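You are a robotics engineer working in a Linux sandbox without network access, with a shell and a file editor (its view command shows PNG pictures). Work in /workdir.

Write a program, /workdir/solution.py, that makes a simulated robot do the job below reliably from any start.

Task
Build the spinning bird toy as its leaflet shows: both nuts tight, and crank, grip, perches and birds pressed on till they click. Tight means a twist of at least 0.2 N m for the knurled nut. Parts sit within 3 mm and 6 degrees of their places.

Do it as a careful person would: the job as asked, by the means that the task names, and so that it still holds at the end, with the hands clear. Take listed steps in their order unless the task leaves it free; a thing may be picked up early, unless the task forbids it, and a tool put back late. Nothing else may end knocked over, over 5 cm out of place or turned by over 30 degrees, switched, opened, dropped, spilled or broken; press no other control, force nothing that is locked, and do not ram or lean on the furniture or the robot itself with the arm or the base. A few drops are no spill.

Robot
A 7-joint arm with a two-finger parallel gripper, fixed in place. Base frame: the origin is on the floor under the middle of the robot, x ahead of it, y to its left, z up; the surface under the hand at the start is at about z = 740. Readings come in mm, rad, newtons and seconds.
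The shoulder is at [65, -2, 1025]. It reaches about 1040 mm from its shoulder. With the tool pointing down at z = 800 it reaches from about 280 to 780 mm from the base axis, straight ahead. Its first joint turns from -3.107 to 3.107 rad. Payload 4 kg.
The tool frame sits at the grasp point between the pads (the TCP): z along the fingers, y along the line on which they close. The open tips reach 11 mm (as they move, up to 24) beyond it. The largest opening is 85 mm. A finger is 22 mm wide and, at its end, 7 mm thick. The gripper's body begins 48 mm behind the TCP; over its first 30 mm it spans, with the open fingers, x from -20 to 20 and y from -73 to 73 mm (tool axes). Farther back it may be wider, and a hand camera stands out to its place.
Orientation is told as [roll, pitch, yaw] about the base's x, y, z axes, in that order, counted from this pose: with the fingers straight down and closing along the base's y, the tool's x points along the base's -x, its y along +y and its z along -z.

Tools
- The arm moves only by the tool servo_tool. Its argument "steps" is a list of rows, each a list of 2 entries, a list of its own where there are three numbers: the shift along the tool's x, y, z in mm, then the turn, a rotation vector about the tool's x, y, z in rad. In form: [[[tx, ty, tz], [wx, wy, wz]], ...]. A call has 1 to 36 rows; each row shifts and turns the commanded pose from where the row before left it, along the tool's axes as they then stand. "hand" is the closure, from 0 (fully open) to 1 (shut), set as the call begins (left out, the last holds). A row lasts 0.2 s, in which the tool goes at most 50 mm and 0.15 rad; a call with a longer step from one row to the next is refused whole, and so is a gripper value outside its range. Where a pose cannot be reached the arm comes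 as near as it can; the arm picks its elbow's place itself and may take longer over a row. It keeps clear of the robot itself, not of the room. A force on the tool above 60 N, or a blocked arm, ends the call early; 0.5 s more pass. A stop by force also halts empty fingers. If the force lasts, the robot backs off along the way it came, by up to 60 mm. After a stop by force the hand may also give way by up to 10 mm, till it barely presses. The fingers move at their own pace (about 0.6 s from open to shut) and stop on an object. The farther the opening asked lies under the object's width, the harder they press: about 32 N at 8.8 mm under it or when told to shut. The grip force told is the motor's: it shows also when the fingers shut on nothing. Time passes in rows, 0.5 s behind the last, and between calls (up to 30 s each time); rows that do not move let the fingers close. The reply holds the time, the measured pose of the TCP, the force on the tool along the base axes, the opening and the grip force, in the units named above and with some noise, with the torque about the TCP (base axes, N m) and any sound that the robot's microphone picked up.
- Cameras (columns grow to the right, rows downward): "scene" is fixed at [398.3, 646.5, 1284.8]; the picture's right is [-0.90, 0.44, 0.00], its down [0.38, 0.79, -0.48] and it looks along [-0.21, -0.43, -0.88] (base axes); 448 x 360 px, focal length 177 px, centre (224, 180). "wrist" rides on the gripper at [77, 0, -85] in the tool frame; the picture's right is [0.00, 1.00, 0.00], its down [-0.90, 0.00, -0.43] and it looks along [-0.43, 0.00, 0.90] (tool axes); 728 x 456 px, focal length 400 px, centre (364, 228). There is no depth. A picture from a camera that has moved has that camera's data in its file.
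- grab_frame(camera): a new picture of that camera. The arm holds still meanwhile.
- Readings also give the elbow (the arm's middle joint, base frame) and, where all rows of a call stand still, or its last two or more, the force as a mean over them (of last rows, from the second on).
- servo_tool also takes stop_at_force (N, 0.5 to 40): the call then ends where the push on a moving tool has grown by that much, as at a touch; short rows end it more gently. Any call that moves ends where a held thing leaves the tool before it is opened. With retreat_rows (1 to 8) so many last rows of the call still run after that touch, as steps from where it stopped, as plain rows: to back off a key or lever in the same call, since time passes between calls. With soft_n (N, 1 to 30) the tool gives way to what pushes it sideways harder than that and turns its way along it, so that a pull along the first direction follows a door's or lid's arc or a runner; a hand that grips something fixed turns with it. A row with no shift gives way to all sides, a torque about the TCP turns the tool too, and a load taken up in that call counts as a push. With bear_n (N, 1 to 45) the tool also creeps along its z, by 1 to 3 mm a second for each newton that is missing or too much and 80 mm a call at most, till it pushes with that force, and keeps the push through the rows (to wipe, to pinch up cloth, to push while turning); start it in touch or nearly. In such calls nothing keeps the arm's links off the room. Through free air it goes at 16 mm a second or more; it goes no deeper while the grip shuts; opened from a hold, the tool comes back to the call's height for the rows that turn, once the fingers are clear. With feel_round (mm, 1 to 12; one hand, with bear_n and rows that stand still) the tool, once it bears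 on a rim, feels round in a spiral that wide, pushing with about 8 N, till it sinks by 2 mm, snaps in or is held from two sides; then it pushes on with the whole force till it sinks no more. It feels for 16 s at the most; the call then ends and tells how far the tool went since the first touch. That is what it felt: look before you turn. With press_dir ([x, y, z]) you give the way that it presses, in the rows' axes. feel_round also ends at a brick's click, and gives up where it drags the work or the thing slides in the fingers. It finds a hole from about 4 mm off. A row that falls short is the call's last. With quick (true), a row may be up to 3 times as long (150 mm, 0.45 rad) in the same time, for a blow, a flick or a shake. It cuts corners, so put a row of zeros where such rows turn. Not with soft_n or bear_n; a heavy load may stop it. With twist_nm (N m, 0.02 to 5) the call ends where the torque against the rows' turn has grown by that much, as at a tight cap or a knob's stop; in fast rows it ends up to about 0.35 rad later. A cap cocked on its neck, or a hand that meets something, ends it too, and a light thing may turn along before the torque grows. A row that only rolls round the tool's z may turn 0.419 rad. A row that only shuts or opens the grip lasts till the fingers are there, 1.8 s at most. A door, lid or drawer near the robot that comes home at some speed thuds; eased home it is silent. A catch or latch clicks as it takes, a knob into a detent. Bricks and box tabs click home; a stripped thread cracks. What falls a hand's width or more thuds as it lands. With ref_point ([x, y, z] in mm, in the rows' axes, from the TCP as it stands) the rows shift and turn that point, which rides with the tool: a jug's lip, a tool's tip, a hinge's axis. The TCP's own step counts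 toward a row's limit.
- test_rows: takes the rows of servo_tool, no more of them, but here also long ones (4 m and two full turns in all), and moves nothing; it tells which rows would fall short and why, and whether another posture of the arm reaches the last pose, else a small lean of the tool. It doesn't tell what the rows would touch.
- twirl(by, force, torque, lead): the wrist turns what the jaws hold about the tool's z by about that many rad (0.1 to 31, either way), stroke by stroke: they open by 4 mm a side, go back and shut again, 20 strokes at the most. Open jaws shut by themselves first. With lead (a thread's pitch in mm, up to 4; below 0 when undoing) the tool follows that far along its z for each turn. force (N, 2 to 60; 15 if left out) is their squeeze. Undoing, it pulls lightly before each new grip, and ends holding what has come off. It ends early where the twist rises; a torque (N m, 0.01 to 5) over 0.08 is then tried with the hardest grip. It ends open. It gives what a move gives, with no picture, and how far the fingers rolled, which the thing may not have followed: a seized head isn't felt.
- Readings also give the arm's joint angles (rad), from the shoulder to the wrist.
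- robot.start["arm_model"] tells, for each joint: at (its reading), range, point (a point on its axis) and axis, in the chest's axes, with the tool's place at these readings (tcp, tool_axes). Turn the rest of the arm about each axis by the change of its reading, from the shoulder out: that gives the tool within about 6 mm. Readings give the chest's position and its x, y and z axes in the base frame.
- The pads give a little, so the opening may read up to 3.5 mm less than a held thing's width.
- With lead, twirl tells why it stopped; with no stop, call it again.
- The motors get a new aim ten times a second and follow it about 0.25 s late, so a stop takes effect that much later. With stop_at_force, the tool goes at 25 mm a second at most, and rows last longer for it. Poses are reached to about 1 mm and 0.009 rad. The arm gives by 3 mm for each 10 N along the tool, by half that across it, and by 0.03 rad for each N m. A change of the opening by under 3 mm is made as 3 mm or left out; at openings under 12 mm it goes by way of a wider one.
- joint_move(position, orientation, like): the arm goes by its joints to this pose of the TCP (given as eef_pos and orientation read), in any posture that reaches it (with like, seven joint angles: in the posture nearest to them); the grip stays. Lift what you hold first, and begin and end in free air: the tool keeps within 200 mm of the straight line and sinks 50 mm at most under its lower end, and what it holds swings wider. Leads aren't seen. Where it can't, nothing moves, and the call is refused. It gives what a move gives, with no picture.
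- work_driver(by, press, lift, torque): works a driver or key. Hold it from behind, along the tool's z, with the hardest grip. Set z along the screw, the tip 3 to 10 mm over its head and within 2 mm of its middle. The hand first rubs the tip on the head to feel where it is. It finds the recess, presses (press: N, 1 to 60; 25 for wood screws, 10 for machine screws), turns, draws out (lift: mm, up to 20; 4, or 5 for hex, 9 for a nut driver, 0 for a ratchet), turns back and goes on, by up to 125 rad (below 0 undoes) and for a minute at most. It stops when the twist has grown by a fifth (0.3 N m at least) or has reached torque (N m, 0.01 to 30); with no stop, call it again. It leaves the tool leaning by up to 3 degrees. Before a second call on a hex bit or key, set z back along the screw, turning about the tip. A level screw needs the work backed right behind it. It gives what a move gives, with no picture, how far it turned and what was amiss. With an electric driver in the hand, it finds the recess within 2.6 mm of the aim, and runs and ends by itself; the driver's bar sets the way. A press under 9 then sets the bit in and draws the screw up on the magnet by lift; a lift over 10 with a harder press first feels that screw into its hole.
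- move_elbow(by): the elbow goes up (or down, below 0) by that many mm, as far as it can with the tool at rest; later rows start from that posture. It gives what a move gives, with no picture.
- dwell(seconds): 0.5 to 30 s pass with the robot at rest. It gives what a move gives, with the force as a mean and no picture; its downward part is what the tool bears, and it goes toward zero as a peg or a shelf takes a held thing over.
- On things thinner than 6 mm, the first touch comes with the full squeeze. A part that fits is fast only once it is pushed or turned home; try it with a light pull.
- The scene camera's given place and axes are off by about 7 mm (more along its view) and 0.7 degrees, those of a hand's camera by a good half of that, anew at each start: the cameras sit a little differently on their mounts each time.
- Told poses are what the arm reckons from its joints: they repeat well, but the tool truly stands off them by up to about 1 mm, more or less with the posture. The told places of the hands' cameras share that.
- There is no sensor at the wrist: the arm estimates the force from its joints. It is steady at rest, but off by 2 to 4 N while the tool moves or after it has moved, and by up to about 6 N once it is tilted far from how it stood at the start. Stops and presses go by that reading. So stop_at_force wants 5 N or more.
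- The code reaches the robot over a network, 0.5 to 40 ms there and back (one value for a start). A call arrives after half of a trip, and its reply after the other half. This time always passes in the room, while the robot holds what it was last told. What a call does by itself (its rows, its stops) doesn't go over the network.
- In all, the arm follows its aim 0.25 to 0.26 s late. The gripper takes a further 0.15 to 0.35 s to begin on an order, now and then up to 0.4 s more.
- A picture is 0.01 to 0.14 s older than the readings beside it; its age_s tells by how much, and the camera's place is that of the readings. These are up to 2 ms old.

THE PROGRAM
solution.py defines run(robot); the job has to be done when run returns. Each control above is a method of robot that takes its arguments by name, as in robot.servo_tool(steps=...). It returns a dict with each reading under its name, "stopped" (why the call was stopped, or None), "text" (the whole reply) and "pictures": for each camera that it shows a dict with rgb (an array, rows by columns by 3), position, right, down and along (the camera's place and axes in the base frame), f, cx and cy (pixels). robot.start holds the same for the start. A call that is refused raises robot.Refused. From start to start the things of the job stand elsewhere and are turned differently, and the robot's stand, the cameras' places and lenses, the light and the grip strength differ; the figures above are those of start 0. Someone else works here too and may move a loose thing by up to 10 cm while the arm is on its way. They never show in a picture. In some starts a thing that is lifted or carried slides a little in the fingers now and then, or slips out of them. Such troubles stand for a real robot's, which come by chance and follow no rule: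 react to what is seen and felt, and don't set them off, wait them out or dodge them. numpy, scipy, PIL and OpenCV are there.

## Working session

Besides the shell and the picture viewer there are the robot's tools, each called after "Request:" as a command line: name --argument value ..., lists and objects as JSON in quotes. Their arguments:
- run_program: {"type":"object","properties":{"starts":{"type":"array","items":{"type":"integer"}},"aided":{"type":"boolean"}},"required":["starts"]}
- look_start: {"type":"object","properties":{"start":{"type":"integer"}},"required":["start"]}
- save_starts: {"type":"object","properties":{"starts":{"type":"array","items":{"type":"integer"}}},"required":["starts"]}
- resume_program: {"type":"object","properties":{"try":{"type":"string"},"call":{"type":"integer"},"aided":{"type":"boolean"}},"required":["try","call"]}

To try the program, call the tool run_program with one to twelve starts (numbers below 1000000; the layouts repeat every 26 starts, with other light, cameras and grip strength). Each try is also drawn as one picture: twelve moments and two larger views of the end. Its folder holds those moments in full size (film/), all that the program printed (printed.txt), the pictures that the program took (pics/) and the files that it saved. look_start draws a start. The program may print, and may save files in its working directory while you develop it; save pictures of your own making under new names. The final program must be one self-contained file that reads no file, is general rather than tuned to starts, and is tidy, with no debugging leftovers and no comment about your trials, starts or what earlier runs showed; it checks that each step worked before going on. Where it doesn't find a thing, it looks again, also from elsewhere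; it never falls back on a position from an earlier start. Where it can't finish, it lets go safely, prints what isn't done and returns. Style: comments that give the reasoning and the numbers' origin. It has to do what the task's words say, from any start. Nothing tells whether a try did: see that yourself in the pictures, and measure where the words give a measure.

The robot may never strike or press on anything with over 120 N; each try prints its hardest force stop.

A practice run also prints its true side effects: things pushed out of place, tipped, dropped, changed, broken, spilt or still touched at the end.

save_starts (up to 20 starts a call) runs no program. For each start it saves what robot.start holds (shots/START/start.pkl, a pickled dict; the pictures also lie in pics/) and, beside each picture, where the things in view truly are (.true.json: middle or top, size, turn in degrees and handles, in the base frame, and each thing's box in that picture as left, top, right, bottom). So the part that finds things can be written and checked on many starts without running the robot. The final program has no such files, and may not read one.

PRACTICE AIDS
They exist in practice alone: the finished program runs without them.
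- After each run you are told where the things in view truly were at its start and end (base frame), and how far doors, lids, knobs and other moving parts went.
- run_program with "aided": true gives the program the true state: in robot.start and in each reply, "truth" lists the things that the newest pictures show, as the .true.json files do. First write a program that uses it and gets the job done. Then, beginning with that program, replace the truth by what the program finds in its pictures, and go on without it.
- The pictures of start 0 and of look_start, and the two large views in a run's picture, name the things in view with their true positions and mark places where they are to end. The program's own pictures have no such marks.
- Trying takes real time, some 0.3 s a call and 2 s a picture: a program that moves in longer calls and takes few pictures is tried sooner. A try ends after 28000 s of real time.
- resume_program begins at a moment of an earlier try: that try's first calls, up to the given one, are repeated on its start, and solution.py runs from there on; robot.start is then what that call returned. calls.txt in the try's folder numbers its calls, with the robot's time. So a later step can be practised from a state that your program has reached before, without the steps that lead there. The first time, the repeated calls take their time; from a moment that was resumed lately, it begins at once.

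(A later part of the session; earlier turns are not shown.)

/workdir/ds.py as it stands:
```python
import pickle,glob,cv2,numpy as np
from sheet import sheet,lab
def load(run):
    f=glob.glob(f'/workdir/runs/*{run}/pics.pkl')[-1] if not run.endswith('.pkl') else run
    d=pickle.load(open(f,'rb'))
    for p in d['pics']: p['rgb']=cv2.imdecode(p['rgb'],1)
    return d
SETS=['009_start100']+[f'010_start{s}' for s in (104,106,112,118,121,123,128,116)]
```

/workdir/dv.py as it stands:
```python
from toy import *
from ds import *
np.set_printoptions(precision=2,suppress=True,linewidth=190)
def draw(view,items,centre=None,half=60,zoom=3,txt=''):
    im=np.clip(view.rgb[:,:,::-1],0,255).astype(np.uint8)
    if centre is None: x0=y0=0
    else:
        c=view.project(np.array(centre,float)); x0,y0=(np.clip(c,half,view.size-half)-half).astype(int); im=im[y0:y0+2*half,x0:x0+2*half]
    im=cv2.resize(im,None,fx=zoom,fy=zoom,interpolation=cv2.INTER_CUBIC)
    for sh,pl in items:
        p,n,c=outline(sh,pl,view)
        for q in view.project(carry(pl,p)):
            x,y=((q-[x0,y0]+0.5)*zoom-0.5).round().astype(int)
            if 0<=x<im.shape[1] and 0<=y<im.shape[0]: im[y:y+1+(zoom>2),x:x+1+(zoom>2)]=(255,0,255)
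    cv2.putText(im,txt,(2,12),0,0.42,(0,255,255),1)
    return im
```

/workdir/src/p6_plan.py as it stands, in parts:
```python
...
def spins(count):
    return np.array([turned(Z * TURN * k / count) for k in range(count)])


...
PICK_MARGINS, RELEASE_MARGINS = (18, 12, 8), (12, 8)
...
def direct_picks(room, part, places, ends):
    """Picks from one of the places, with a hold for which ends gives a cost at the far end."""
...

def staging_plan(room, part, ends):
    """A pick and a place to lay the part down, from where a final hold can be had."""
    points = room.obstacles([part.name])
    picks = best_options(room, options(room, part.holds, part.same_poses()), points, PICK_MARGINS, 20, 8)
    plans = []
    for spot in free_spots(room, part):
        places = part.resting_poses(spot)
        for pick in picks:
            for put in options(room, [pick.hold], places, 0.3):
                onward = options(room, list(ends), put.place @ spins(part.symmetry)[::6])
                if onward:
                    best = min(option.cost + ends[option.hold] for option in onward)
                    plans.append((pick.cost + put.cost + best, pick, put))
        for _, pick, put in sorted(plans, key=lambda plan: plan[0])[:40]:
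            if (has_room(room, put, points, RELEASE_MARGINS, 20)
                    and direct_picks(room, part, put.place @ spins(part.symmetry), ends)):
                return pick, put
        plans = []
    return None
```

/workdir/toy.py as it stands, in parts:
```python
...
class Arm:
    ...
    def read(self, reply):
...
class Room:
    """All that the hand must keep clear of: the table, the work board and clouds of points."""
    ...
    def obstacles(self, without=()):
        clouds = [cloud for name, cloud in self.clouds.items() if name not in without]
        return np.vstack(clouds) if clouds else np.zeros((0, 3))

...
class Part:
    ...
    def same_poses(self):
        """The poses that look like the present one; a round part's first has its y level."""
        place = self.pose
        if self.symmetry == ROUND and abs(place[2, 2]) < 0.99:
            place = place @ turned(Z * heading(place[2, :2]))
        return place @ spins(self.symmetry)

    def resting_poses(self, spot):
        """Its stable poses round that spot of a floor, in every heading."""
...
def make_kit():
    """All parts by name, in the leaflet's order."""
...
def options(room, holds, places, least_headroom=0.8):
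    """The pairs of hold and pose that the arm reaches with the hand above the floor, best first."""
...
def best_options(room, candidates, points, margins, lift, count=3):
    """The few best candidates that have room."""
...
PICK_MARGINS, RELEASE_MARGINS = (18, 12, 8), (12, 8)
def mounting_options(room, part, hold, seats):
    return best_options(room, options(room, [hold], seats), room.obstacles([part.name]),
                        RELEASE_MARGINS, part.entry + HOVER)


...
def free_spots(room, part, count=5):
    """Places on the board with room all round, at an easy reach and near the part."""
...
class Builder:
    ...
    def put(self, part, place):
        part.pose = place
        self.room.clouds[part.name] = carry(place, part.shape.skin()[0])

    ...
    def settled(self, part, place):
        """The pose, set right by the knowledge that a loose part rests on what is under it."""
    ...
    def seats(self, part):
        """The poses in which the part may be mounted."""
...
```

```bash
cd /workdir && cat src/p8*.py exp/dev.py exp/e1.py t3.py build.py
```

```text
# ----------------------------------------------------------------------------------------------
# The job
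# ----------------------------------------------------------------------------------------------

GOOD_FIT = 0.5       # right fits lay 0.65 to 0.9 of the outline on edges, wrong ones under 0.4


class Builder:
    def __init__(self, robot):
        self.robot, self.arm, self.room, self.kit = robot, Arm(robot), Room(), make_kit()
        self.base = self.kit["base"]
        self.mount_error = np.eye(4)
        self.part = self.hold = self.held = None     # what is in the hand, how, and its pose there

    def log(self, *words):
        pass

    # -- knowing where things are

    def put(self, part, place):
        part.pose = place
        self.room.clouds[part.name] = carry(place, part.shape.skin()[0])

    def others(self, *without):
        return [(part.shape, part.pose) for part in self.kit.values()
                if part.pose is not None and part not in without]

    def snap(self):
        self.frame = self.robot.grab_frame(camera="wrist")
        return View(self.frame["pictures"]["wrist"], self.arm.width, self.mount_error)

    def travel(self, goal, width=None):
        """Goes to the goal through free air. Returns False if there is no way."""
        arm = self.arm
        load = None if self.part is None else carry(self.held, self.part.shape.skin(5.0)[0])
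        points = self.room.obstacles([self.part.name] if self.part else [])
        for poses in ways(self.room, arm.aim, goal, max(arm.width, width or 0), points, load, arm.joints[6]):
            if arm.reaches(poses):
                arm.go(poses, width=width, rest=1)
                return True
        return False

    def look(self, target, distance, wish):
        """A view of the target from where wish, given the directions to the camera, is least."""
        tools, backs = viewpoints(target, distance)
        strains = strain(tools)
        costs = (wish(backs, tools) + 3 * strains ** 2 + 1e3 * (strains > 0.9)
                 + length(tools[:, :3, 3] - self.arm.aim[:3, 3]) / 300
                 + 0.3 * np.abs(last_joint(tools) - self.arm.joints[6]))
        points = self.room.obstacles()
        around = points[np.abs(length(points - target) - distance / 2 - 20) < distance / 2 - 20] - target
        tries = 0
        for index in np.argsort(costs):
            if costs[index] > 500 or tries == 8:
                break
            along = around @ backs[index]
            if (np.any((along > 0) & (length(around) ** 2 - along ** 2 < 12 ** 2))
                    or min(self.room.clearance(tools[index], OPEN, points)) < 12):
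                continue
            tries += 1
            if self.travel(tools[index], OPEN):
                return self.snap()
        return None

    def look_round(self, target, distance, count=2, slant=0.4):
        """Views of the target from directions at least 40 degrees apart, where that can be."""
        views = []
        for _ in range(count):
            def wish(backs, _):
                return 3 * np.abs(angle_between(backs, Z) - slant) + sum(
                    8 * np.maximum(0.7 - angle_between(backs, view.eye - target), 0) for view in views)
            view = self.look(target, distance, wish) or self.look(target, distance + 70, wish)
            views += [view] if view else []
        if not views:
            raise Trouble("there is no place to look from")
        return views

    def guesses(self, part, middle, views):
        if part.kind == "nut":
            return [pose(middle - axes @ part.shape.middle, axes) for axes in
                    [np.eye(3)] + [rot(level(a) * 0.75) for a in np.arange(8) * TURN / 8]]
        found = rough_poses(part.shape, middle, views)
        if part.kind == "gear":
            found += [place @ turned(Z * np.pi / part.symmetry) for place in found]
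        return found

    def measure(self, part):
        """Looks at a loose part from two sides. Returns whether it is where it was thought to be."""
        views = self.look_round(part.middle(), max(150, 110 + 1.1 * part.shape.radius))
        others = self.others(part)
        place, quality = fit(part.shape, part.pose, views, others=others)
        if quality < 0.7 and part.kind not in ("base", "bridge"):
            fits = [fit(part.shape, guess, views, others=others)
                    for guess in self.guesses(part, part.middle(), views)]
            place, quality = max(fits + [(place, quality)], key=lambda found: found[1])
        self.log("measure", part, quality, place, views)
        if quality > GOOD_FIT:
            self.put(part, self.settled(part, place))
        return quality > GOOD_FIT

    def settled(self, part, place):
        """The pose, set right by the knowledge that a loose part rests on what is under it."""
        if part.kind == "base":
            return place
        up = place[2, :3]
        rests = [Z, -Z, *part.rests] + [unit(up * [1, 1, 0])] * (part.symmetry == ROUND)
        rest = min(rests, key=lambda rest: angle_between(rest, up))
        # Outlines give the tilt to 2 degrees; that of the short, dark grip only to 10.
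        if angle_between(rest, up) < rad(14 if part.kind == "grip" else 3.5):
            middle = pose(part.shape.middle)
            place = place @ middle @ turned(swing(rest, up)) @ inv(middle)
        points = carry(place, part.shape.skin()[0])
        sunk = (self.room.floor(points, -3) - points[:, 2]).max()
        return moved(place, Z * sunk) if -1.5 < sunk < 3 else place

    def inspect(self, part, seat):
        """Looks at a part that has been put on. Returns its height above its seat, or None."""
        views = self.look_round(carry(seat, part.shape.middle), max(150, 110 + 0.9 * part.shape.radius),
                                slant=0.75)
        others = self.others(part)
        fits = [fit(part.shape, moved(seat, Z * up), views, (6, 4, 2), others,
                    (seat, seat, [0.5, 0.5, 5, 0.005, 0.005, 1])) for up in (0, 4, 8)]
        place, quality = max(fits, key=lambda found: found[1])
        self.log("inspect", part, quality, place, views)
        if quality < 0.4:
            return None
        self.put(part, place)
        return (inv(seat) @ place)[2, 3]

    def calibrate(self):
        """Views of the base with the wrist spun all round give the camera's true seat."""
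        views = []
        for joint, slant, distance in ((0, 0.1, 260), (-1.4, 0.7, 200), (-2.4, 0.3, 200), (-2.4, 0.8, 230),
                                       (0, 0.8, 200), (1.4, 0.7, 200), (2.4, 0.3, 170), (2.4, 0.8, 230)):
            view = self.look(self.base.pose[:3, 3], distance, lambda backs, tools: 4 * np.abs(
                angle_between(backs, Z) - slant) + 3 * np.abs(last_joint(tools) - joint))
            views += [view] if view else []
        self.mount_error, place, quality = calibrate(BASE, self.base.pose, views)
        self.log("calibrate", self.base, quality, place, views)
        self.put(self.base, place)

    # -- handling

    def seats(self, part):
        """The poses in which the part may be mounted."""
        seat = pose(carry(part.parent.pose, part.seat), self.base.pose[:3, :3])
        if part.kind == "gear" and part.name != "green gear":
            # Where the gear before it shows a tooth, this one must show a gap.
            before = self.kit[list(self.kit)[list(self.kit).index(part.name) - 1]]
            phase = heading((inv(self.base.pose) @ before.pose)[:3, 0]) * before.symmetry
            seat = seat @ turned(Z * (np.pi + (np.pi - phase) / part.symmetry))
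        return seat @ spins(part.freedom)

    def grip_part(self, part, option):
        """Takes the part from where it lies."""
        arm, hold = self.arm, option.hold
        part.pose = option.place
        if not self.travel(option.tool @ pose(-Z * APPROACH), option.opening):
            raise Trouble(f"no way to the {part.name}")
        view = self.snap()
        place, quality = fit(part.shape, part.pose, [view], (6, 3, 2), self.others(part),
                             (part.pose, part.pose, [0.4] * 3 + [0.01] * 3))
        self.log("pregrasp", part, quality, place, [view])
        if quality < 0.4:
            raise Trouble(f"the {part.name} is no longer where it was")
        goal = place @ hold.tool
        arm.go([goal @ pose(-Z * 12)])
        arm.go([goal], stop_at_force=8, touch=True)
        arm.follow([], width=0, rest=1, touch=True)
        self.log("closed", part, arm.width, apart(arm.tool, goal), arm.force)
        if not -4.5 < arm.width - hold.width < 2:
            raise Trouble(f"the fingers missed the {part.name}")
        self.part, self.hold, self.held = part, hold, inv(hold.tool)
        self.check_hold(self.snap())
        arm.go([moved(arm.aim, Z * 22)], step=12, rest=1)
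        self.check_hold(self.snap())

    def check_hold(self, view):
        part = self.part
        expected = view.tool @ self.held
        pads = view.tool @ pose(Z * (tip_reach(self.arm.width) - 6))
        place, quality = fit(part.shape, expected, [view], (10, 6, 3, 2), self.others(part),
                             (expected, pads, [0.6, 0.6, 0.6, 0.015, 0.04, 0.015]))
        self.log("hold", part, quality, place, [view])
        if quality < 0.35:
            raise Trouble(f"the {part.name} is not in the fingers as it should be")
        self.held = inv(view.tool) @ place

    def let_go(self, opening):
        self.arm.follow([], width=opening, rest=1, touch=True)
        self.put(self.part, self.arm.tool @ self.held)
        self.part = None
        self.arm.go([self.arm.aim @ pose(-Z * APPROACH)], step=15)

    def lay_down(self, option):
        arm = self.arm
        if not self.travel(moved(option.place @ inv(self.held), Z * 20)):
            raise Trouble("no way to the free spot")
        self.check_hold(self.snap())
        goal = option.place @ inv(self.held)
        arm.go([moved(goal, Z * 6)])
        arm.follow([goal], step=2, stop_at_force=6, touch=True)
        self.let_go(option.opening)

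    def fetch(self, part):
        """Gets the part into a hold in which it can be mounted, laying it down anew if need be."""
        for _ in range(4):
            if not self.measure(part):
                raise Trouble(f"the {part.name} is not where it was")
            ends = {}
            for hold in part.holds:
                found = mounting_options(self.room, part, hold, self.seats(part)) if hold.final else []
                if found:
                    ends[hold] = found[0].cost - hold.cost
            picks = direct_picks(self.room, part, part.same_poses(), ends)
            self.log("plan", part, len(ends), [(o.cost, o.opening, o.tool[:3, 2]) for o in picks])
            if picks:
                return self.grip_part(part, picks[0])
            plan = staging_plan(self.room, part, ends)
            if plan is None:
                raise Trouble(f"the {part.name} cannot be taken")
            self.grip_part(part, plan[0])
            self.lay_down(plan[1])
        raise Trouble(f"the {part.name} would not lie right")

    def line_up(self, part):
        """Brings the held part just above its pin. Returns the mounting option."""
        hold = copy.copy(self.hold)
        hold.tool = inv(self.held)
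        for option in mounting_options(self.room, part, hold, self.seats(part)):
            up = self.base.pose[:3, 2]
            if self.travel(moved(option.tool, up * (part.entry + HOVER))):
                break
        else:
            raise Trouble(f"no way to the {part.name}'s place")
        view = self.snap()
        self.check_hold(view)
        parent = part.parent
        others = self.others(parent, part) + [(part.shape, view.tool @ self.held)]
        place, quality = fit(parent.shape, parent.pose, [view], (6, 3, 2), others,
                             (parent.pose, parent.pose, [0.3, 0.3, 0.1, 0.002, 0.002, 0.01]))
        self.log("parent", parent, quality, place, [view])
        shift = carry(place, part.seat) - carry(parent.pose, part.seat)
        option.place = moved(option.place, shift)
        option.tool = option.place @ inv(self.held)
        return option
import pickle,time,sys,traceback
np.set_printoptions(precision=2,suppress=True,linewidth=200)
NAMES={'toy base':'base','gear bridge':'bridge','green crank':'crank','crank grip':'grip'}
class Dev(Builder):
    n=0; pics=[]
    def snap(self):
        v=super().snap(); p=dict(self.frame['pictures']['wrist']); p.update(width=self.arm.width,truth=self.frame.get('truth'),tool=self.arm.tool,m=self.mount_error,tag='')
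        p['rgb']=cv2.imencode('.png',p['rgb'])[1]; v.index=len(self.pics); self.pics.append(p); return v
    def log(self,what,*w):
        t=f"{self.arm.reply['time']:.0f} {what}"
        if len(w)==4 and isinstance(w[3],list) and w[3] and isinstance(w[3][0],View):
            part,q,place,views=w; ref=views[0].tool@self.held if what=='hold' else part.pose
            d=inv(views[0].tool if what=='hold' else np.eye(4))[:3,:3]
            print(t,part.name,f'q{q:.2f}','at',place[:3,3],'d',d@(place[:3,3]-ref[:3,3]),np.degrees(d@rotvec(place@inv(ref))),f'tilt {np.degrees(np.arccos(place[2,2])):.1f}','pics',[v.index for v in views])
            for v in views: self.pics[v.index]['tag']+=f'{what} {part.name} {q:.2f};'; self.pics[v.index].setdefault('fits',[]).append((part.name,place))
        elif what=='plan': print(t,w[0].name,w[1],[(round(float(c),1),o,np.round(z,2).tolist()) for c,o,z in w[2][:1]])
        else: print(t,*[x.name if isinstance(x,Part) else np.round(x,2) if isinstance(x,(float,tuple,np.ndarray)) else x for x in w])
    def checkpoint(self,tag):
        self.arm.follow([])
        print('CHECKPOINT',tag,self.arm.reply['time'])
        pickle.dump(dict(time=self.arm.reply['time'],q=self.arm.joints,parts={n:(p.pose,p.mounted) for n,p in self.kit.items()},room=(self.room.board,self.room.clouds),m=self.mount_error,arm=(self.arm.aim,self.arm.doubt,self.arm.bias)),open(f'cp_{tag}.pkl'.replace(' ','_'),'wb'))
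    def restore(self):
        import glob
        if self.robot.start['time']<1: return False
        C=[pickle.load(open(f,'rb')) for f in glob.glob('/workdir/runs/*/cp_*.pkl')]
        c=min(C,key=lambda c:abs(c['time']-self.robot.start['time'])*0.01+length(c['q']-self.arm.joints))
        print('restored',c['time'],self.robot.start['time'],length(c['q']-self.arm.joints))
        for n,(pl,m) in c['parts'].items(): self.kit[n].pose,self.kit[n].mounted=pl,m
        self.room.board,self.room.clouds=c['room']; self.mount_error=c['m']; self.arm.aim,self.arm.doubt,self.arm.bias=c['arm']; self.arm.read(self.robot.start)
        return True
    def save(self): pickle.dump(dict(pics=self.pics),open('pics.pkl','wb'))
    def state(self,tag,goal=None):
        a=self.arm; r=a.reply; self.log(tag,'pos',a.tool[:3,3] if goal is None else a.tool[:3,3]-goal[:3,3],'F',a.force,'T',np.array(r['torque']),'w',a.width,(r['stopped'] or '')[:60],[l for l in r['text'].splitlines() if not l.startswith(('time','eef','orient','ft_','torque','grip_','joint a','elbow','chest','joints allow','stopped in'))])
    def aided_survey(self):
        arm=self.arm; T={}
        def note(r):
            for t in r.get('truth') or []:
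                if 'size' in t: T[t['name']+(str(t['centre']) if 'nut' in t['name'] else '')]=t
        note(self.robot.start)
        azs=rad([70,35,0,-35]) if heading(arm.tool[:3,3])>0.3 else rad([-35,0,35,70])
        for i,az in enumerate(azs):
            g=pose(SHOULDER+level(az)*450+Z*65,tool_axes(np.cross(level(az),Z)*rad(40),az+np.pi))
            if i==0:
                e=Rotation.from_matrix(g[:3,:3]@DOWN).as_euler('xyz')
                arm.call('joint_move',position=g[:3,3].tolist(),orientation=e.tolist(),like=[az,-0.1,0,1.7,0,0.8,0]); arm.follow([g])
            else: self.travel(g)
            v=self.snap(); note(self.frame); B=[] if i==0 else B; B.append(arm.tool[:3,3]-v.tool[:3,3])
        arm.bias=np.mean(B,0); arm.aim=moved(arm.aim,-arm.bias)
        nuts=['first nut','second nut']
        for k,t in T.items():
            c=np.array(t['centre']); a=rot(Z*rad(t['yaw']))
            if 'board' in k: self.room.board=pose([*c[:2],750],a)
            if 'leaflet' in k:
                g=np.mgrid[-210:211:12,-96:97:12,-132:133:12].reshape(3,-1).T; g=g[np.abs(g[:,2]-(g[:,1]+96)*1.43+132-5)<14]
                self.room.clouds['leaflet']=carry(pose(c,a),g)
            n=nuts.pop(0) if 'nut' in k and nuts else NAMES.get(k,k)
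            if n in self.kit:
                p=self.kit[n]
                if t['tilt']>60: a=a@rot(X*np.pi/2)
                self.put(p,pose(c-a@p.shape.middle,a))
        if self.room.board is None:
            t=T['gear bridge']; a=rot(Z*rad(t['yaw'])); print('no board'); self.room.board=pose([*(np.array(t['centre'])+a@[0,85,0])[:2],750],a)
        print('missing',[n for n,p in self.kit.items() if p.pose is None])
def run(robot):
    b=Dev(robot); arm=b.arm
    real=sys.stdout; sys.stdout=open('log.txt','w')
    try:
        if not b.restore(): b.aided_survey(); b.calibrate()
        for n,p in list(b.kit.items())[1:]:
            if p.mounted: continue
            b.checkpoint(n)
            b.fetch(p); o=b.line_up(p); up=b.base.pose[:3,2]
            arm.go([moved(o.tool,up*(p.entry+2))],rest=1); b.state('above',o.tool); print('   lean',o.tool[:3,2],'miss',arm.miss*[1,1,1,1e3,1e3,1e3])
            arm.follow([moved(o.tool,-up*1.5)],step=3,stop_at_force=7,touch=True); b.state('down',o.tool); b.snap()
            if p.kind=='nut':
                for k in range(5):
                    z=arm.tool[2,3]
                    arm.call('twirl',by=31,lead=1.25,torque=0.25,force=15); b.state('twirl',o.tool); b.snap()
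                    if 'mean force' in arm.reply['text']: print(arm.reply['text'].splitlines()[-3:])
                    if z-arm.tool[2,3]<0.8: break
            elif p.kind not in('gear','bridge'):
                z=o.tool[:3,2]; give=0.15*up+0.15*z*(z@up)
                start=arm.aim; c=arm.clicks
                for f in (10,20,30,40,50,60):
                    ok=arm.follow([moved(start,-give*f)],step=1.5,touch=True); b.state(f'press{f}',o.tool)
                    if arm.clicks>c or not ok: break
                b.snap()
                arm.follow([pose(arm.tool[:3,3],arm.aim[:3,:3])],touch=True); b.state('eased',o.tool)
            b.let_go(o.opening); b.put(p,o.place); b.inspect(p,o.place); p.mounted=True; print('   REL',p.pose[:3,3]-o.place[:3,3],np.degrees(rotvec(inv(o.place)@p.pose)))
    except Exception: traceback.print_exc(file=sys.stdout)
    b.save(); sys.stdout.flush(); sys.stdout=real
from dv import *
import time
t=time.time(); k=make_kit(); print(time.time()-t,{n:(len(p.holds),sum(h.final for h in p.holds)) for n,p in k.items()})
import solution
for run,name in (('013_start104','first nut'),('013_start118','second nut')):
    c=pickle.load(open(f'runs/{run}/cp_{name.replace(" ","_")}.pkl','rb')); b=Builder.__new__(Builder); kit=b.kit=make_kit(); b.base=kit['base']; room=b.room=Room(); room.board,room.clouds=c['room']
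    for n,(pl,m) in c['parts'].items(): kit[n].pose=pl
    d=load(run); p=kit[name]; b.put(p,b.settled(p,d['pics'][-1]['fits'][0][1])); t=time.time()
    ends={h:1 for h in p.holds if h.final and mounting_options(room,p,h,b.seats(p))}
    print(len(ends),[(o.cost,o.tool[:3,2]) for o in direct_picks(room,p,p.same_poses(),ends)]); pl=staging_plan(room,p,ends); print(pl and [(o.cost,o.tool[:3,2],o.place[:3,2:].T) for o in pl],time.time()-t)
pts=room.obstacles([p.name]); O=options(room,p.holds,p.same_poses()); print(len(O),p.pose[:3,2:].T)
for o in O[:6]: print(round(o.cost,2),o.tool[:3,2],has_room(room,o,pts,PICK_MARGINS,20),room.clearance(o.tool,34,pts),room.clearance(o.tool@pose(-Z*35),34,pts))
print(free_spots(room,p))
import glob,sys
code=''.join(open(f).read() for f in sorted(glob.glob('/workdir/src/p*.py')))
open('/workdir/toy.py','w').write(code)
for f in sys.argv[1:]: code+='\n\n'+open(f).read()
open('/workdir/solution.py','w').write(code)
```

```bash
cd /workdir && cat > t4.py <<'EOF'
from dv import *
import time
run,name='013_start118','second nut'
c=pickle.load(open(f'runs/{run}/cp_{name.replace(" ","_")}.pkl','rb')); b=Builder.__new__(Builder); kit=b.kit=make_kit(); b.base=kit['base']; room=b.room=Room(); room.board,room.clouds=c['room']
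for n,(pl,m) in c['parts'].items(): kit[n].pose=pl
d=load(run); p=kit[name]; b.put(p,b.settled(p,d['pics'][-1]['fits'][0][1]))
ends={h:1 for h in p.holds if h.final and mounting_options(room,p,h,b.seats(p))}
print('ends',len(ends))
points=room.obstacles([p.name])
picks = best_options(room, options(room, p.holds, p.same_poses()), points, PICK_MARGINS, 20, 8)
for o in picks: print(round(o.cost,2),o.tool[:3,2].round(2),'in part',o.hold.tool[:3,2].round(2),o.hold.tool[:3,3].round(1))
for spot in free_spots(room,p):
    pl=p.resting_poses(spot)
    print(spot,[len(options(room,[k.hold],pl,0.3)) for k in picks])
EOF
python3 t4.py
```

```text
ends 2
0.6 [ 0.2   0.05 -0.98] in part [-0.71  0.   -0.71] [13.2  0.  22. ]
0.65 [-0.12  0.13 -0.98] in part [-0.87  0.   -0.5 ] [16.2  0.  18.1]
0.68 [-0.29  0.31 -0.9 ] in part [-0.97  0.   -0.26] [18.   0.  13.6]
0.7 [-0.44  0.47 -0.76] in part [-1.  0. -0.] [18.7  0.   8.8]
0.72 [-0.56  0.6  -0.57] in part [-0.97  0.    0.26] [18.  0.  4.]
0.8 [-0.44  0.47 -0.76] in part [ 1.  0. -0.] [-18.7   0.    8.8]
0.83 [-0.29  0.31 -0.9 ] in part [ 0.97  0.   -0.26] [-18.    0.   13.6]
0.87 [-0.12  0.13 -0.98] in part [ 0.87  0.   -0.5 ] [-16.2   0.   18.1]
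[180.08 484.07 750.  ] [16, 23, 23, 23, 23, 23, 23, 22]
[250.25 467.47 750.  ] [16, 24, 22, 22, 22, 22, 22, 22]
[305.8  437.23 750.  ] [16, 23, 23, 23, 23, 23, 23, 23]
[361.35 406.99 750.  ] [16, 23, 22, 22, 22, 22, 22, 22]
[223.96 524.99 750.  ] [16, 20, 23, 23, 23, 23, 23, 21]
```

```bash
cd /workdir && python3 - <<'EOF'
s=open('src/p6_plan.py').read()
a=s.index('def staging_plan')
s=s[:a]+'''def staging_plan(room, part, ends):
    """A pick, and a place to lay the part down from where a final hold can be had."""
    points = room.obstacles([part.name])
    usable = {option.hold for option in options(room, part.holds, part.same_poses())}
    for spot in free_spots(room, part):
        places, onward = [], {}
        for place in part.resting_poses(spot):
            found = options(room, list(ends), place @ spins(min(part.symmetry, 4)))
            if found:
                places.append(place)
                onward[place.tobytes()] = min(option.cost + ends[option.hold] for option in found)
        puts = {}
        for hold in [hold for hold in part.holds if hold in usable and places]:
            candidates = options(room, [hold], np.array(places), 0.3)
            for option in candidates:
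                option.cost += onward[option.place.tobytes()] - hold.cost
            candidates.sort(key=lambda option: option.cost)
            for put in best_options(room, candidates, points, RELEASE_MARGINS, 20, 1):
                puts[hold] = put
        costs = {hold: put.cost for hold, put in puts.items()}
        for pick in direct_picks(room, part, part.same_poses(), costs):
            if direct_picks(room, part, puts[pick.hold].place @ spins(part.symmetry), ends):
                return pick, puts[pick.hold]
    return None
'''
open('src/p6_plan.py','w').write(s)
EOF
python3 build.py exp/dev.py exp/e1.py && python3 t3.py | head -8; grep -n "188\.\|338\." runs/013_start118/calls.txt | head; tail -5 runs/013_start118/log.txt
```

```text
2.0064055919647217 {'base': (10, 10), 'green gear': (5, 5), 'red gear': (5, 5), 'yellow gear': (5, 5), 'blue gear': (5, 5), 'bridge': (10, 10), 'first nut': (110, 2), 'second nut': (110, 2), 'crank': (66, np.int64(18)), 'grip': (47, np.int64(13)), 'blue perch': (47, np.int64(13)), 'yellow perch': (47, np.int64(13)), 'red perch': (33, np.int64(13)), 'blue bird': (80, np.int64(16)), 'yellow bird': (80, np.int64(16)), 'red bird': (80, np.int64(16))}
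2 [(np.float64(1.9534111523991085), array([ 0.61, -0.39, -0.69]))]
[(np.float64(1.6803327655704994), array([ 0.44, -0.28, -0.86]), array([[ -0.61,   0.39,   0.69],
       [203.02, 479.17, 746.45]])), (np.float64(1.0520598225588225), array([ 0.13,  0.22, -0.97]), array([[ -0. ,  -0. ,   1. ],
       [269.3, 467.7, 750. ]]))] 2.68088698387146
2 []
[(np.float64(2.1640531090879476), array([ 0.2 ,  0.05, -0.98]), array([[ -0.52,   0.56,   0.65],
       [284.92, 655.4 , 747.31]])), (np.float64(1.2134197098536434), array([-0.35,  0.61, -0.71]), array([[  0.  ,  -0.  ,   1.  ],
187:187 188.1 s servo_tool
188:188 188.2 s test_rows
221:221 338.3 s servo_tool
222:222 338.4 s test_rows
    b.fetch(p); o=b.line_up(p); up=b.base.pose[:3,2]
    ~~~~~~~^^^
  File "solution.py", line 1291, in fetch
    raise Trouble(f"the {part.name} cannot be taken")
<run_path>.Trouble: the second nut cannot be taken
```

Request:
run_program --starts '[104,118,128]' --aided true

```text
start 104: the program ran to its end; ended at 642 s after 269 calls; force stops 0; side effects: none; picture: runs/014_start104/film.png
truly, at the start (base frame, mm): toy base middle [590.0, 301.0, 778.0], turned -78.0 degrees; green gear middle [419.0, 562.0, 767.0], turned 93.0 degrees; red gear middle [507.0, 485.0, 765.0], turned 142.0 degrees; yellow gear middle [222.0, 412.0, 768.0], turned 48.0 degrees; blue gear middle [340.0, 305.0, 768.0], turned -156.0 degrees; gear bridge middle [478.0, 139.0, 761.0], turned -45.0 degrees; knurled nut middle [200.0, 482.0, 751.0], turned 72.0 degrees; knurled nut middle [255.0, 350.0, 757.0], turned -168.0 degrees; green crank middle [521.0, 23.0, 758.0], turned 95.0 degrees; crank grip middle [632.0, 68.0, 758.0], turned 74.0 degrees; red perch middle [764.0,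 128.0, 805.0], turned -45.0 degrees; red bird middle [878.0, 53.0, 759.0], turned -11.0 degrees; yellow perch middle [711.0, 75.0, 787.0], turned -45.0 degrees; yellow bird middle [747.0, 204.0, 759.0], turned -11.0 degrees; blue perch middle [700.0, 33.0, 757.0], turned 65.0 degrees; blue bird middle [621.0, 24.0, 759.0], turned -36.0 degrees
truly, at the end (base frame, mm): toy base middle [590.0, 300.0, 778.0], turned -78.0 degrees; green gear middle [574.0, 377.0, 790.0], turned 80.0 degrees; red gear middle [586.0, 321.0, 790.0], turned 147.0 degrees; yellow gear middle [596.0, 274.0, 790.0], turned -77.0 degrees; blue gear middle [607.0, 226.0, 790.0], turned -123.0 degrees; gear bridge middle [590.0, 300.0, 789.0], turned -78.0 degrees; knurled nut middle [563.0, 424.0, 800.0], turned 144.0 degrees; knurled nut middle [617.0, 177.0, 800.0], turned 112.0 degrees; green crank middle [521.0, 23.0, 758.0], turned 95.0 degrees; crank grip middle [632.0, 68.0, 758.0], turned 74.0 degrees; red perch middle [764.0, 128.0, 805.0], turned -45.0 degrees; red bird middle [878.0, 52.0, 759.0], turned -11.0 degrees; yellow perch middle [711.0, 75.0, 787.0], turned -45.0 degrees; yellow bird middle [747.0, 204.0, 759.0], turned -11.0 degrees; blue perch middle [700.0, 33.0, 757.0], turned 65.0 degrees; blue bird middle [621.0, 23.0, 759.0], turned -36.0 degrees

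start 118: the program ran to its end; ended at 656 s after 291 calls; force stops 0; side effects: none; picture: runs/014_start118/film.png
truly, at the start (base frame, mm): toy base middle [597.0, 301.0, 778.0], turned -36.0 degrees; green gear middle [155.0, 507.0, 768.0], turned 63.0 degrees; red gear middle [267.0, 418.0, 768.0], turned 136.0 degrees; yellow gear middle [419.0, 405.0, 768.0], turned 55.0 degrees; blue gear middle [567.0, 539.0, 758.0], turned 102.0 degrees; gear bridge middle [465.0, 230.0, 761.0], turned -47.0 degrees; knurled nut middle [346.0, 608.0, 757.0], turned -129.0 degrees; knurled nut middle [282.0, 659.0, 751.0], turned 99.0 degrees; green crank middle [494.0, 57.0, 751.0], turned -54.0 degrees; crank grip middle [541.0, 224.0, 758.0], turned 100.0 degrees; red perch middle [751.0, 209.0, 805.0], turned -47.0 degrees; red bird middle [764.0, 1.0, 759.0], turned -74.0 degrees; yellow perch middle [696.0, 158.0, 787.0], turned -47.0 degrees; yellow bird middle [817.0, 239.0, 751.0], turned 138.0 degrees; blue perch middle [648.0, 66.0, 757.0], turned 40.0 degrees; blue bird middle [900.0, 142.0, 755.0], turned 96.0 degrees
truly, at the end (base frame, mm): toy base middle [597.0, 301.0, 778.0], turned -36.0 degrees; green gear middle [534.0, 347.0, 790.0], turned 9.0 degrees; red gear middle [580.0, 314.0, 790.0], turned 40.0 degrees; yellow gear middle [620.0, 285.0, 790.0], turned 22.0 degrees; blue gear middle [659.0, 256.0, 790.0], turned 42.0 degrees; gear bridge middle [598.0, 301.0, 789.0], turned -36.0 degrees; green crank middle [493.0, 57.0, 750.0], turned -53.0 degrees; crank grip middle [541.0, 224.0, 758.0], turned 100.0 degrees; red perch middle [808.0, 183.0, 758.0], turned -114.0 degrees; red bird middle [763.0, 1.0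, 759.0], turned -74.0 degrees; yellow perch middle [696.0, 158.0, 787.0], turned -47.0 degrees; yellow bird middle [818.0, 239.0, 751.0], turned 137.0 degrees; blue perch middle [648.0, 66.0, 757.0], turned 40.0 degrees; blue bird middle [901.0, 143.0, 754.0], turned 97.0 degrees; grey work board middle [527.0, 288.0, 751.0], turned -47.0 degrees

start 128: the program ran to its end; ended at 80 s after 73 calls; force stops 0; side effects: none; picture: runs/014_start128/film.png
truly, at the start (base frame, mm): toy base middle [580.0, -112.0, 778.0], turned 77.0 degrees; green gear middle [367.0, 288.0, 768.0], turned 128.0 degrees; red gear middle [494.0, 218.0, 768.0], turned -168.0 degrees; yellow gear middle [497.0, 343.0, 768.0], turned -118.0 degrees; blue gear middle [662.0, 111.0, 763.0], turned 65.0 degrees; gear bridge middle [386.0, -77.0, 761.0], turned -89.0 degrees; knurled nut middle [644.0, 209.0, 750.0], turned -147.0 degrees; knurled nut middle [341.0, 185.0, 757.0], turned -132.0 degrees; green crank middle [432.0, -198.0, 758.0], turned 92.0 degrees; crank grip middle [669.0, -381.0, 748.0], turned -62.0 degrees; red perch middle [584.0, -284.0, 805.0], turned -89.0 degrees; red bird middle [376.0, -387.0, 759.0], turned 43.0 degrees; yellow perch middle [509.0, -285.0, 787.0], turned -89.0 degrees; yellow bird middle [477.0, -453.0, 759.0], turned 79.0 degrees; blue perch middle [526.0, -460.0, 757.0], turned -39.0 degrees; blue bird middle [434.0, -98.0, 759.0], turned 66.0 degrees
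truly, at the end (base frame, mm): toy base middle [580.0, -112.0, 778.0], turned 77.0 degrees; green gear middle [563.0, -188.0, 790.0], turned 55.0 degrees; red gear middle [449.0, 170.0, 768.0], turned -167.0 degrees; yellow gear middle [497.0, 343.0, 768.0], turned -118.0 degrees; blue gear middle [662.0, 111.0, 763.0], turned 65.0 degrees; gear bridge middle [386.0, -77.0, 761.0], turned -89.0 degrees; knurled nut middle [644.0, 209.0, 750.0], turned -147.0 degrees; knurled nut middle [341.0, 185.0, 757.0], turned -132.0 degrees; red perch middle [584.0, -284.0, 805.0], turned -89.0 degrees; yellow perch middle [509.0, -285.0, 787.0], turned -89.0 degrees; grey work board middle [471.0, -76.0, 751.0], turned -89.0 degrees
```

```bash
cd /workdir && sed -n '/CHECKPOINT first nut/,$p' runs/014_start104/log.txt | cut -c1-330; echo ======; sed -n '/CHECKPOINT second nut/,$p' runs/014_start118/log.txt | cut -c1-330; echo =====; tail -12 runs/014_start128/log.txt | cut -c1-250
```

```text
CHECKPOINT first nut 185.6
190 measure first nut q0.78 at [203.67 478.95 745.49] d [ 3.67 -3.05  1.39] [  1.03 -50.04 -65.86] tilt 47.1 pics [57, 58]
190 plan first nut 2 [(1.4, 43.6, [0.61, -0.41, -0.68])]
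196 pregrasp first nut q0.79 at [202.88 479.1  746.5 ] d [-0.79  0.15 -0.25] [-0.04 -0.2   0.08] tilt 47.3 pics [59]
200 closed first nut 24.0 [0.51 0.01] [ 1.  -2.3  0.6]
200 hold first nut q0.85 at [202.66 478.74 746.  ] d [-0.07  0.24  0.13] [-0.03 -0.39 -0.01] tilt 46.6 pics [60]
201 hold first nut q0.81 at [202.55 479.28 767.88] d [-0.19  0.03  0.14] [-0.03 -0.29 -0.01] tilt 46.4 pics [61]
205 hold first nut q0.84 at [562.66 423.16 811.76] d [-0.04 -0.05  0.09] [-0.03  0.18 -0.01] tilt 0.5 pics [62]
205 parent base q0.96 at [590.22 300.61 770.3 ] d [-0.05 -0.55  0.01] [0.   0.   0.04] tilt 0.2 pics [62]
206 above pos [-0.03 -0.2  15.02] F [-2.1  0.2  0.8] T [-0.1  -0.42  0.04] w 24.0  []
   lean [ 0.01  0.01 -1.  ] miss [ 0.02 -0.17  0.02  4.14  0.52 -2.15]
208 down pos [0.07 0.2  7.62] F [-2.   0.2  1.3] T [-0.02 -0.31  0.03] w 24.0 stopped in row 6: the force on the tool changed by as much a []
270 twirl pos [-0.23  0.5   5.12] F [-2.9  1.7  1.1] T [-0.26 -0.48  0.11] w 36.0  ['mean force: [-2.79, 1.63, 1.13]', 'fingers rolled: 15.533', 'strokes: 6']
['chest axes: [[1.0, 0.0, 0.0], [0.0, 1.0, 0.0], [0.0, 0.0, 1.0]]', 'fingers rolled: 15.533', 'strokes: 6']
330 twirl pos [-0.53  0.1   2.12] F [-1.6  1.5  1.6] T [-0.22 -0.2   0.06] w 36.4  ['mean force: [-1.81, 1.47, 1.63]', 'fingers rolled: 12.566', 'strokes: 5']
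['chest axes: [[1.0, 0.0, 0.0], [0.0, 1.0, 0.0], [0.0, 0.0, 1.0]]', 'fingers rolled: 12.566', 'strokes: 5']
392 twirl pos [0.57 0.8  0.02] F [-0.9  2.4  2.6] T [-0.42 -0.06  0.08] w 36.4 the twist at the wrist rose to the torque asked for ['mean force: [-0.91, 2.42, 2.52]', 'fingers rolled: 9.652', 'strokes: 6', 'stopped: the twist at the wrist rose to the torque asked for']
['fingers rolled: 9.652', 'strokes: 6', 'stopped: the twist at the wrist rose to the torque asked for']
404 twirl pos [0.77 0.8  0.12] F [-0.3  1.6  0.4] T [-0.37  0.02  0.16] w 36.4 the twist at the wrist rose to the torque asked for ['mean force: [-0.3, 1.79, 0.54]', 'fingers rolled: 0.035', 'strokes: 2', 'stopped: the twist at the wrist rose to the torque asked for']
['fingers rolled: 0.035', 'strokes: 2', 'stopped: the twist at the wrist rose to the torque asked for']
411 inspect first nut q0.79 at [563.54 423.6  792.81] d [0.53 0.2  0.35] [-0.03  0.03  6.83] tilt 0.2 pics [68, 69]
   REL [0.53 0.2  0.35] [-0.03 -0.03  6.83]
CHECKPOINT second nut 412.1
417 measure second nut q0.76 at [255.11 350.24 749.25] d [ 0.11  0.24 -0.85] [ 0.85 -0.15 -6.21] tilt 0.9 pics [70, 71]
417 plan second nut 2 [(0.8, 43.6, [-0.0, -0.0, -1.0])]
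420 pregrasp second nut q0.70 at [255.26 350.19 749.93] d [ 0.17  0.04 -0.07] [-0.04  0.07 -0.  ] tilt 0.1 pics [72]
424 closed second nut 25.7 [0.56 0.  ] [-2.   1.9  3. ]
424 hold second nut q0.79 at [255.41 350.18 749.91] d [-0.06  0.22  0.2 ] [ 0.04 -0.04  0.02] tilt 0.2 pics [73]
425 hold second nut q0.82 at [254.92 349.83 771.25] d [-0.08  0.02  0.13] [0.07 0.   0.01] tilt 0.3 pics [74]
429 hold second nut q0.85 at [617.24 177.51 811.  ] d [-0.06 -0.05  0.08] [ 0.04  0.   -0.01] tilt 0.2 pics [75]
429 parent base q0.94 at [589.98 300.5  770.29] d [-0.3  -0.66 -0.  ] [-0.01 -0.01 -0.01] tilt 0.2 pics [75]
430 above pos [-0.43  0.5  15.45] F [-1.2  1.9  0.6] T [-0.39 -0.23  0.11] w 25.7  []
   lean [ 0. -0. -1.] miss [-0.38  0.53  0.45  0.43  1.98  3.17]
432 down pos [-0.03  0.    7.75] F [-0.9  1.   0.6] T [-0.13 -0.1   0.11] w 25.2 stopped in row 6: the force on the tool changed by as much a []
495 twirl pos [ 0.27 -0.1   4.65] F [-1.3  0.9 -0.4] T [-0.3  -0.23  0.14] w 37.6  ['mean force: [-1.39, 1.03, -0.36]', 'fingers rolled: 15.533', 'strokes: 6']
['chest axes: [[1.0, 0.0, 0.0], [0.0, 1.0, 0.0], [0.0, 0.0, 1.0]]', 'fingers rolled: 15.533', 'strokes: 6']
568 twirl pos [ 0.17 -0.2   1.95] F [-2.   1.6  1.4] T [-0.39 -0.21 -0.06] w 37.2  ['mean force: [-2.04, 1.35, 1.43]', 'fingers rolled: 15.708', 'strokes: 6']
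['chest axes: [[1.0, 0.0, 0.0], [0.0, 1.0, 0.0], [0.0, 0.0, 1.0]]', 'fingers rolled: 15.708', 'strokes: 6']
616 twirl pos [0.67 0.1  0.45] F [-1.1  0.   1.8] T [-0.05 -0.06 -0.01] w 36.0 the twist at the wrist rose to the torque asked for ['mean force: [-1.16, 0.22, 1.72]', 'fingers rolled: 6.283', 'strokes: 5', 'stopped: the twist at the wrist rose to the torque asked for']
['fingers rolled: 6.283', 'strokes: 5', 'stopped: the twist at the wrist rose to the torque asked for']
628 twirl pos [0.57 0.   0.35] F [-2.6  1.1  1.9] T [-0.22 -0.43  0.  ] w 36.0 the twist at the wrist rose to the torque asked for ['mean force: [-2.66, 1.11, 2.01]', 'fingers rolled: 0.017', 'strokes: 2', 'stopped: the twist at the wrist rose to the torque asked for']
['fingers rolled: 0.017', 'strokes: 2', 'stopped: the twist at the wrist rose to the torque asked for']
636 inspect second nut q0.81 at [617.27 177.5  792.5 ] d [ 0.36 -0.1   0.33] [ 0.03  0.02 -3.08] tilt 0.2 pics [81, 82]
   REL [ 0.36 -0.1   0.33] [-0.01 -0.02 -3.08]
CHECKPOINT crank 636.9
642 measure crank q0.81 at [506.29   9.38 758.15] d [-0.38  0.49  0.15] [-2.39  0.29 -0.01] tilt 90.5 pics [83, 84]
642 plan crank 18 []
Traceback (most recent call last):
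  File "solution.py", line 1434, in run
    b.fetch(p); o=b.line_up(p); up=b.base.pose[:3,2]
    ~~~~~~~^^^
  File "solution.py", line 1333, in fetch
    raise Trouble(f"the {part.name} cannot be taken")
<run_path>.Trouble: the crank cannot be taken
======
CHECKPOINT second nut 408.1
413 measure second nut q0.84 at [285.02 655.55 745.84] d [ 3.02 -3.45  1.74] [  4.93 -55.48 -96.08] tilt 48.8 pics [70, 71]
413 plan second nut 2 []
418 pregrasp second nut q0.82 at [284.98 656.01 746.89] d [-0.04  0.46 -0.26] [-0.13 -0.05 -0.07] tilt 49.0 pics [72]
420 closed second nut 25.6 [1.25 0.  ] [ 0.8  0.5 -0.6]
420 hold second nut q0.79 at [284.47 655.18 746.26] d [-0.12  0.21  0.04] [-0.    0.24 -0.07] tilt 48.7 pics [73]
422 hold second nut q0.72 at [284.51 655.72 768.92] d [-0.02 -0.05  0.02] [-0.02  0.23 -0.04] tilt 48.4 pics [74]
424 hold second nut q0.82 at [180.38 483.43 770.  ] d [-0.14  0.05  0.17] [ 0.   -0.    0.01] tilt 0.1 pics [75]
432 measure second nut q0.66 at [180.13 484.38 750.72] d [0.23 0.46 0.56] [ 0.98 -0.11 57.3 ] tilt 1.0 pics [76, 77]
432 plan second nut 2 [(0.9, 43.6, [0.0, -0.0, -1.0])]
435 pregrasp second nut q0.75 at [179.94 484.2  750.04] d [-0.2  -0.06  0.04] [ 0.01 -0.07 -0.  ] tilt 0.1 pics [78]
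438 closed second nut 25.6 [0.34 0.01] [-1.  -0.4 -0.3]
438 hold second nut q0.86 at [179.94 483.91 749.55] d [-0.17  0.1   0.1 ] [ 0.03 -0.1  -0.  ] tilt 0.3 pics [79]
439 hold second nut q0.83 at [179.64 483.96 772.09] d [-0.1  -0.05  0.03] [ 0.06 -0.09  0.01] tilt 0.4 pics [80]
444 hold second nut q0.85 at [699.98 228.96 813.73] d [-0.01  0.02  0.06] [0.07 0.12 0.02] tilt 0.5 pics [81]
444 parent base q0.96 at [596.76 301.23 770.62] d [-0.23 -0.62  0.01] [-0.01  0.01  0.11] tilt 0.2 pics [81]
445 above pos [-0.36 -0.01 15.04] F [ 0.3 -1.  -0.2] T [ 0.22  0.28 -0.05] w 25.6  []
   lean [ 0.  0. -1.] miss [-0.34  0.04  0.04  2.43 -4.24 -1.02]
446 down pos [ 0.14 -0.21  7.44] F [0.7 0.6 2.3] T [0.   0.21 0.03] w 25.6 stopped in row 4: the force on the tool changed by as much a []
509 twirl pos [-0.06 -0.11  4.84] F [ 0.3 -0.4  0.4] T [0.06 0.16 0.06] w 38.4  ['mean force: [0.43, -0.55, 0.41]', 'fingers rolled: 15.708', 'strokes: 6']
['chest axes: [[1.0, 0.0, 0.0], [0.0, 1.0, 0.0], [0.0, 0.0, 1.0]]', 'fingers rolled: 15.708', 'strokes: 6']
581 twirl pos [ 0.54 -0.31  2.24] F [-0.6 -1.3  0.7] T [ 0.29 -0.11  0.03] w 38.4  ['mean force: [-0.62, -1.41, 0.68]', 'fingers rolled: 15.533', 'strokes: 6']
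['chest axes: [[1.0, 0.0, 0.0], [0.0, 1.0, 0.0], [0.0, 0.0, 1.0]]', 'fingers rolled: 15.533', 'strokes: 6']
630 twirl pos [ 0.74 -0.31  0.94] F [-0.3 -0.4 -0.4] T [ 0.11 -0.06 -0.18] w 38.1 the twist at the wrist rose to the torque asked for ['mean force: [-0.33, -0.35, -0.38]', 'fingers rolled: 6.301', 'strokes: 5', 'stopped: the twist at the wrist rose to the torque asked for']
['fingers rolled: 6.301', 'strokes: 5', 'stopped: the twist at the wrist rose to the torque asked for']
642 twirl pos [ 0.74 -0.21  1.14] F [ 0.2 -1.3  0.3] T [ 0.34 -0.07 -0.16] w 36.0 the twist at the wrist rose to the torque asked for ['mean force: [0.17, -1.19, 0.29]', 'fingers rolled: 0.017', 'strokes: 2', 'stopped: the twist at the wrist rose to the torque asked for']
['fingers rolled: 0.017', 'strokes: 2', 'stopped: the twist at the wrist rose to the torque asked for']
650 inspect second nut q0.79 at [699.04 228.18 792.73] d [-0.14  0.02  0.17] [ 0.01 -0.02  3.87] tilt 0.2 pics [87, 88]
   REL [-0.14  0.02  0.17] [-0.01  0.01  3.87]
CHECKPOINT crank 651.2
656 measure crank q0.78 at [495.9   75.44 757.75] d [-3.11 -1.03  6.75] [ 18.28 -25.38   0.73] tilt 121.3 pics [89, 90]
656 plan crank 18 []
Traceback (most recent call last):
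  File "solution.py", line 1434, in run
    b.fetch(p); o=b.line_up(p); up=b.base.pose[:3,2]
    ~~~~~~~^^^
  File "solution.py", line 1333, in fetch
    raise Trouble(f"the {part.name} cannot be taken")
<run_path>.Trouble: the crank cannot be taken
=====
67 down pos [ 0.04  0.38 -0.65] F [-2.3  1.9  2.1] T [-0.14 -0.15  0.17] w 17.9  []
74 inspect green gear q0.65 at [ 562.96 -187.75  771.47] d [ 0.52 -0.07 -0.01] [ 0.12  0.07 -0.08] tilt 0.2 pics [19, 20]
   REL [ 0.52 -0.07 -0.01] [-0.06 -0.13 -0.08]
CHECKPOINT red gear 75.1
80 measure red gear q0.05 at [477.14 196.77 770.25] d [-16.86 -21.23  20.75] [-88.39  -0.15  23.94] tilt 87.6 pics [21, 22]
Traceback (most recent call last):
  File "solution.py", line 1434, in run
    b.fetch(p); o=b.line_up(p); up=b.base.pose[:3,2]
    ~~~~~~~^^^
  File "solution.py", line 1321, in fetch
    raise Trouble(f"the {part.name} is not where it was")
<run_path>.Trouble: the red gear is not where it was
```

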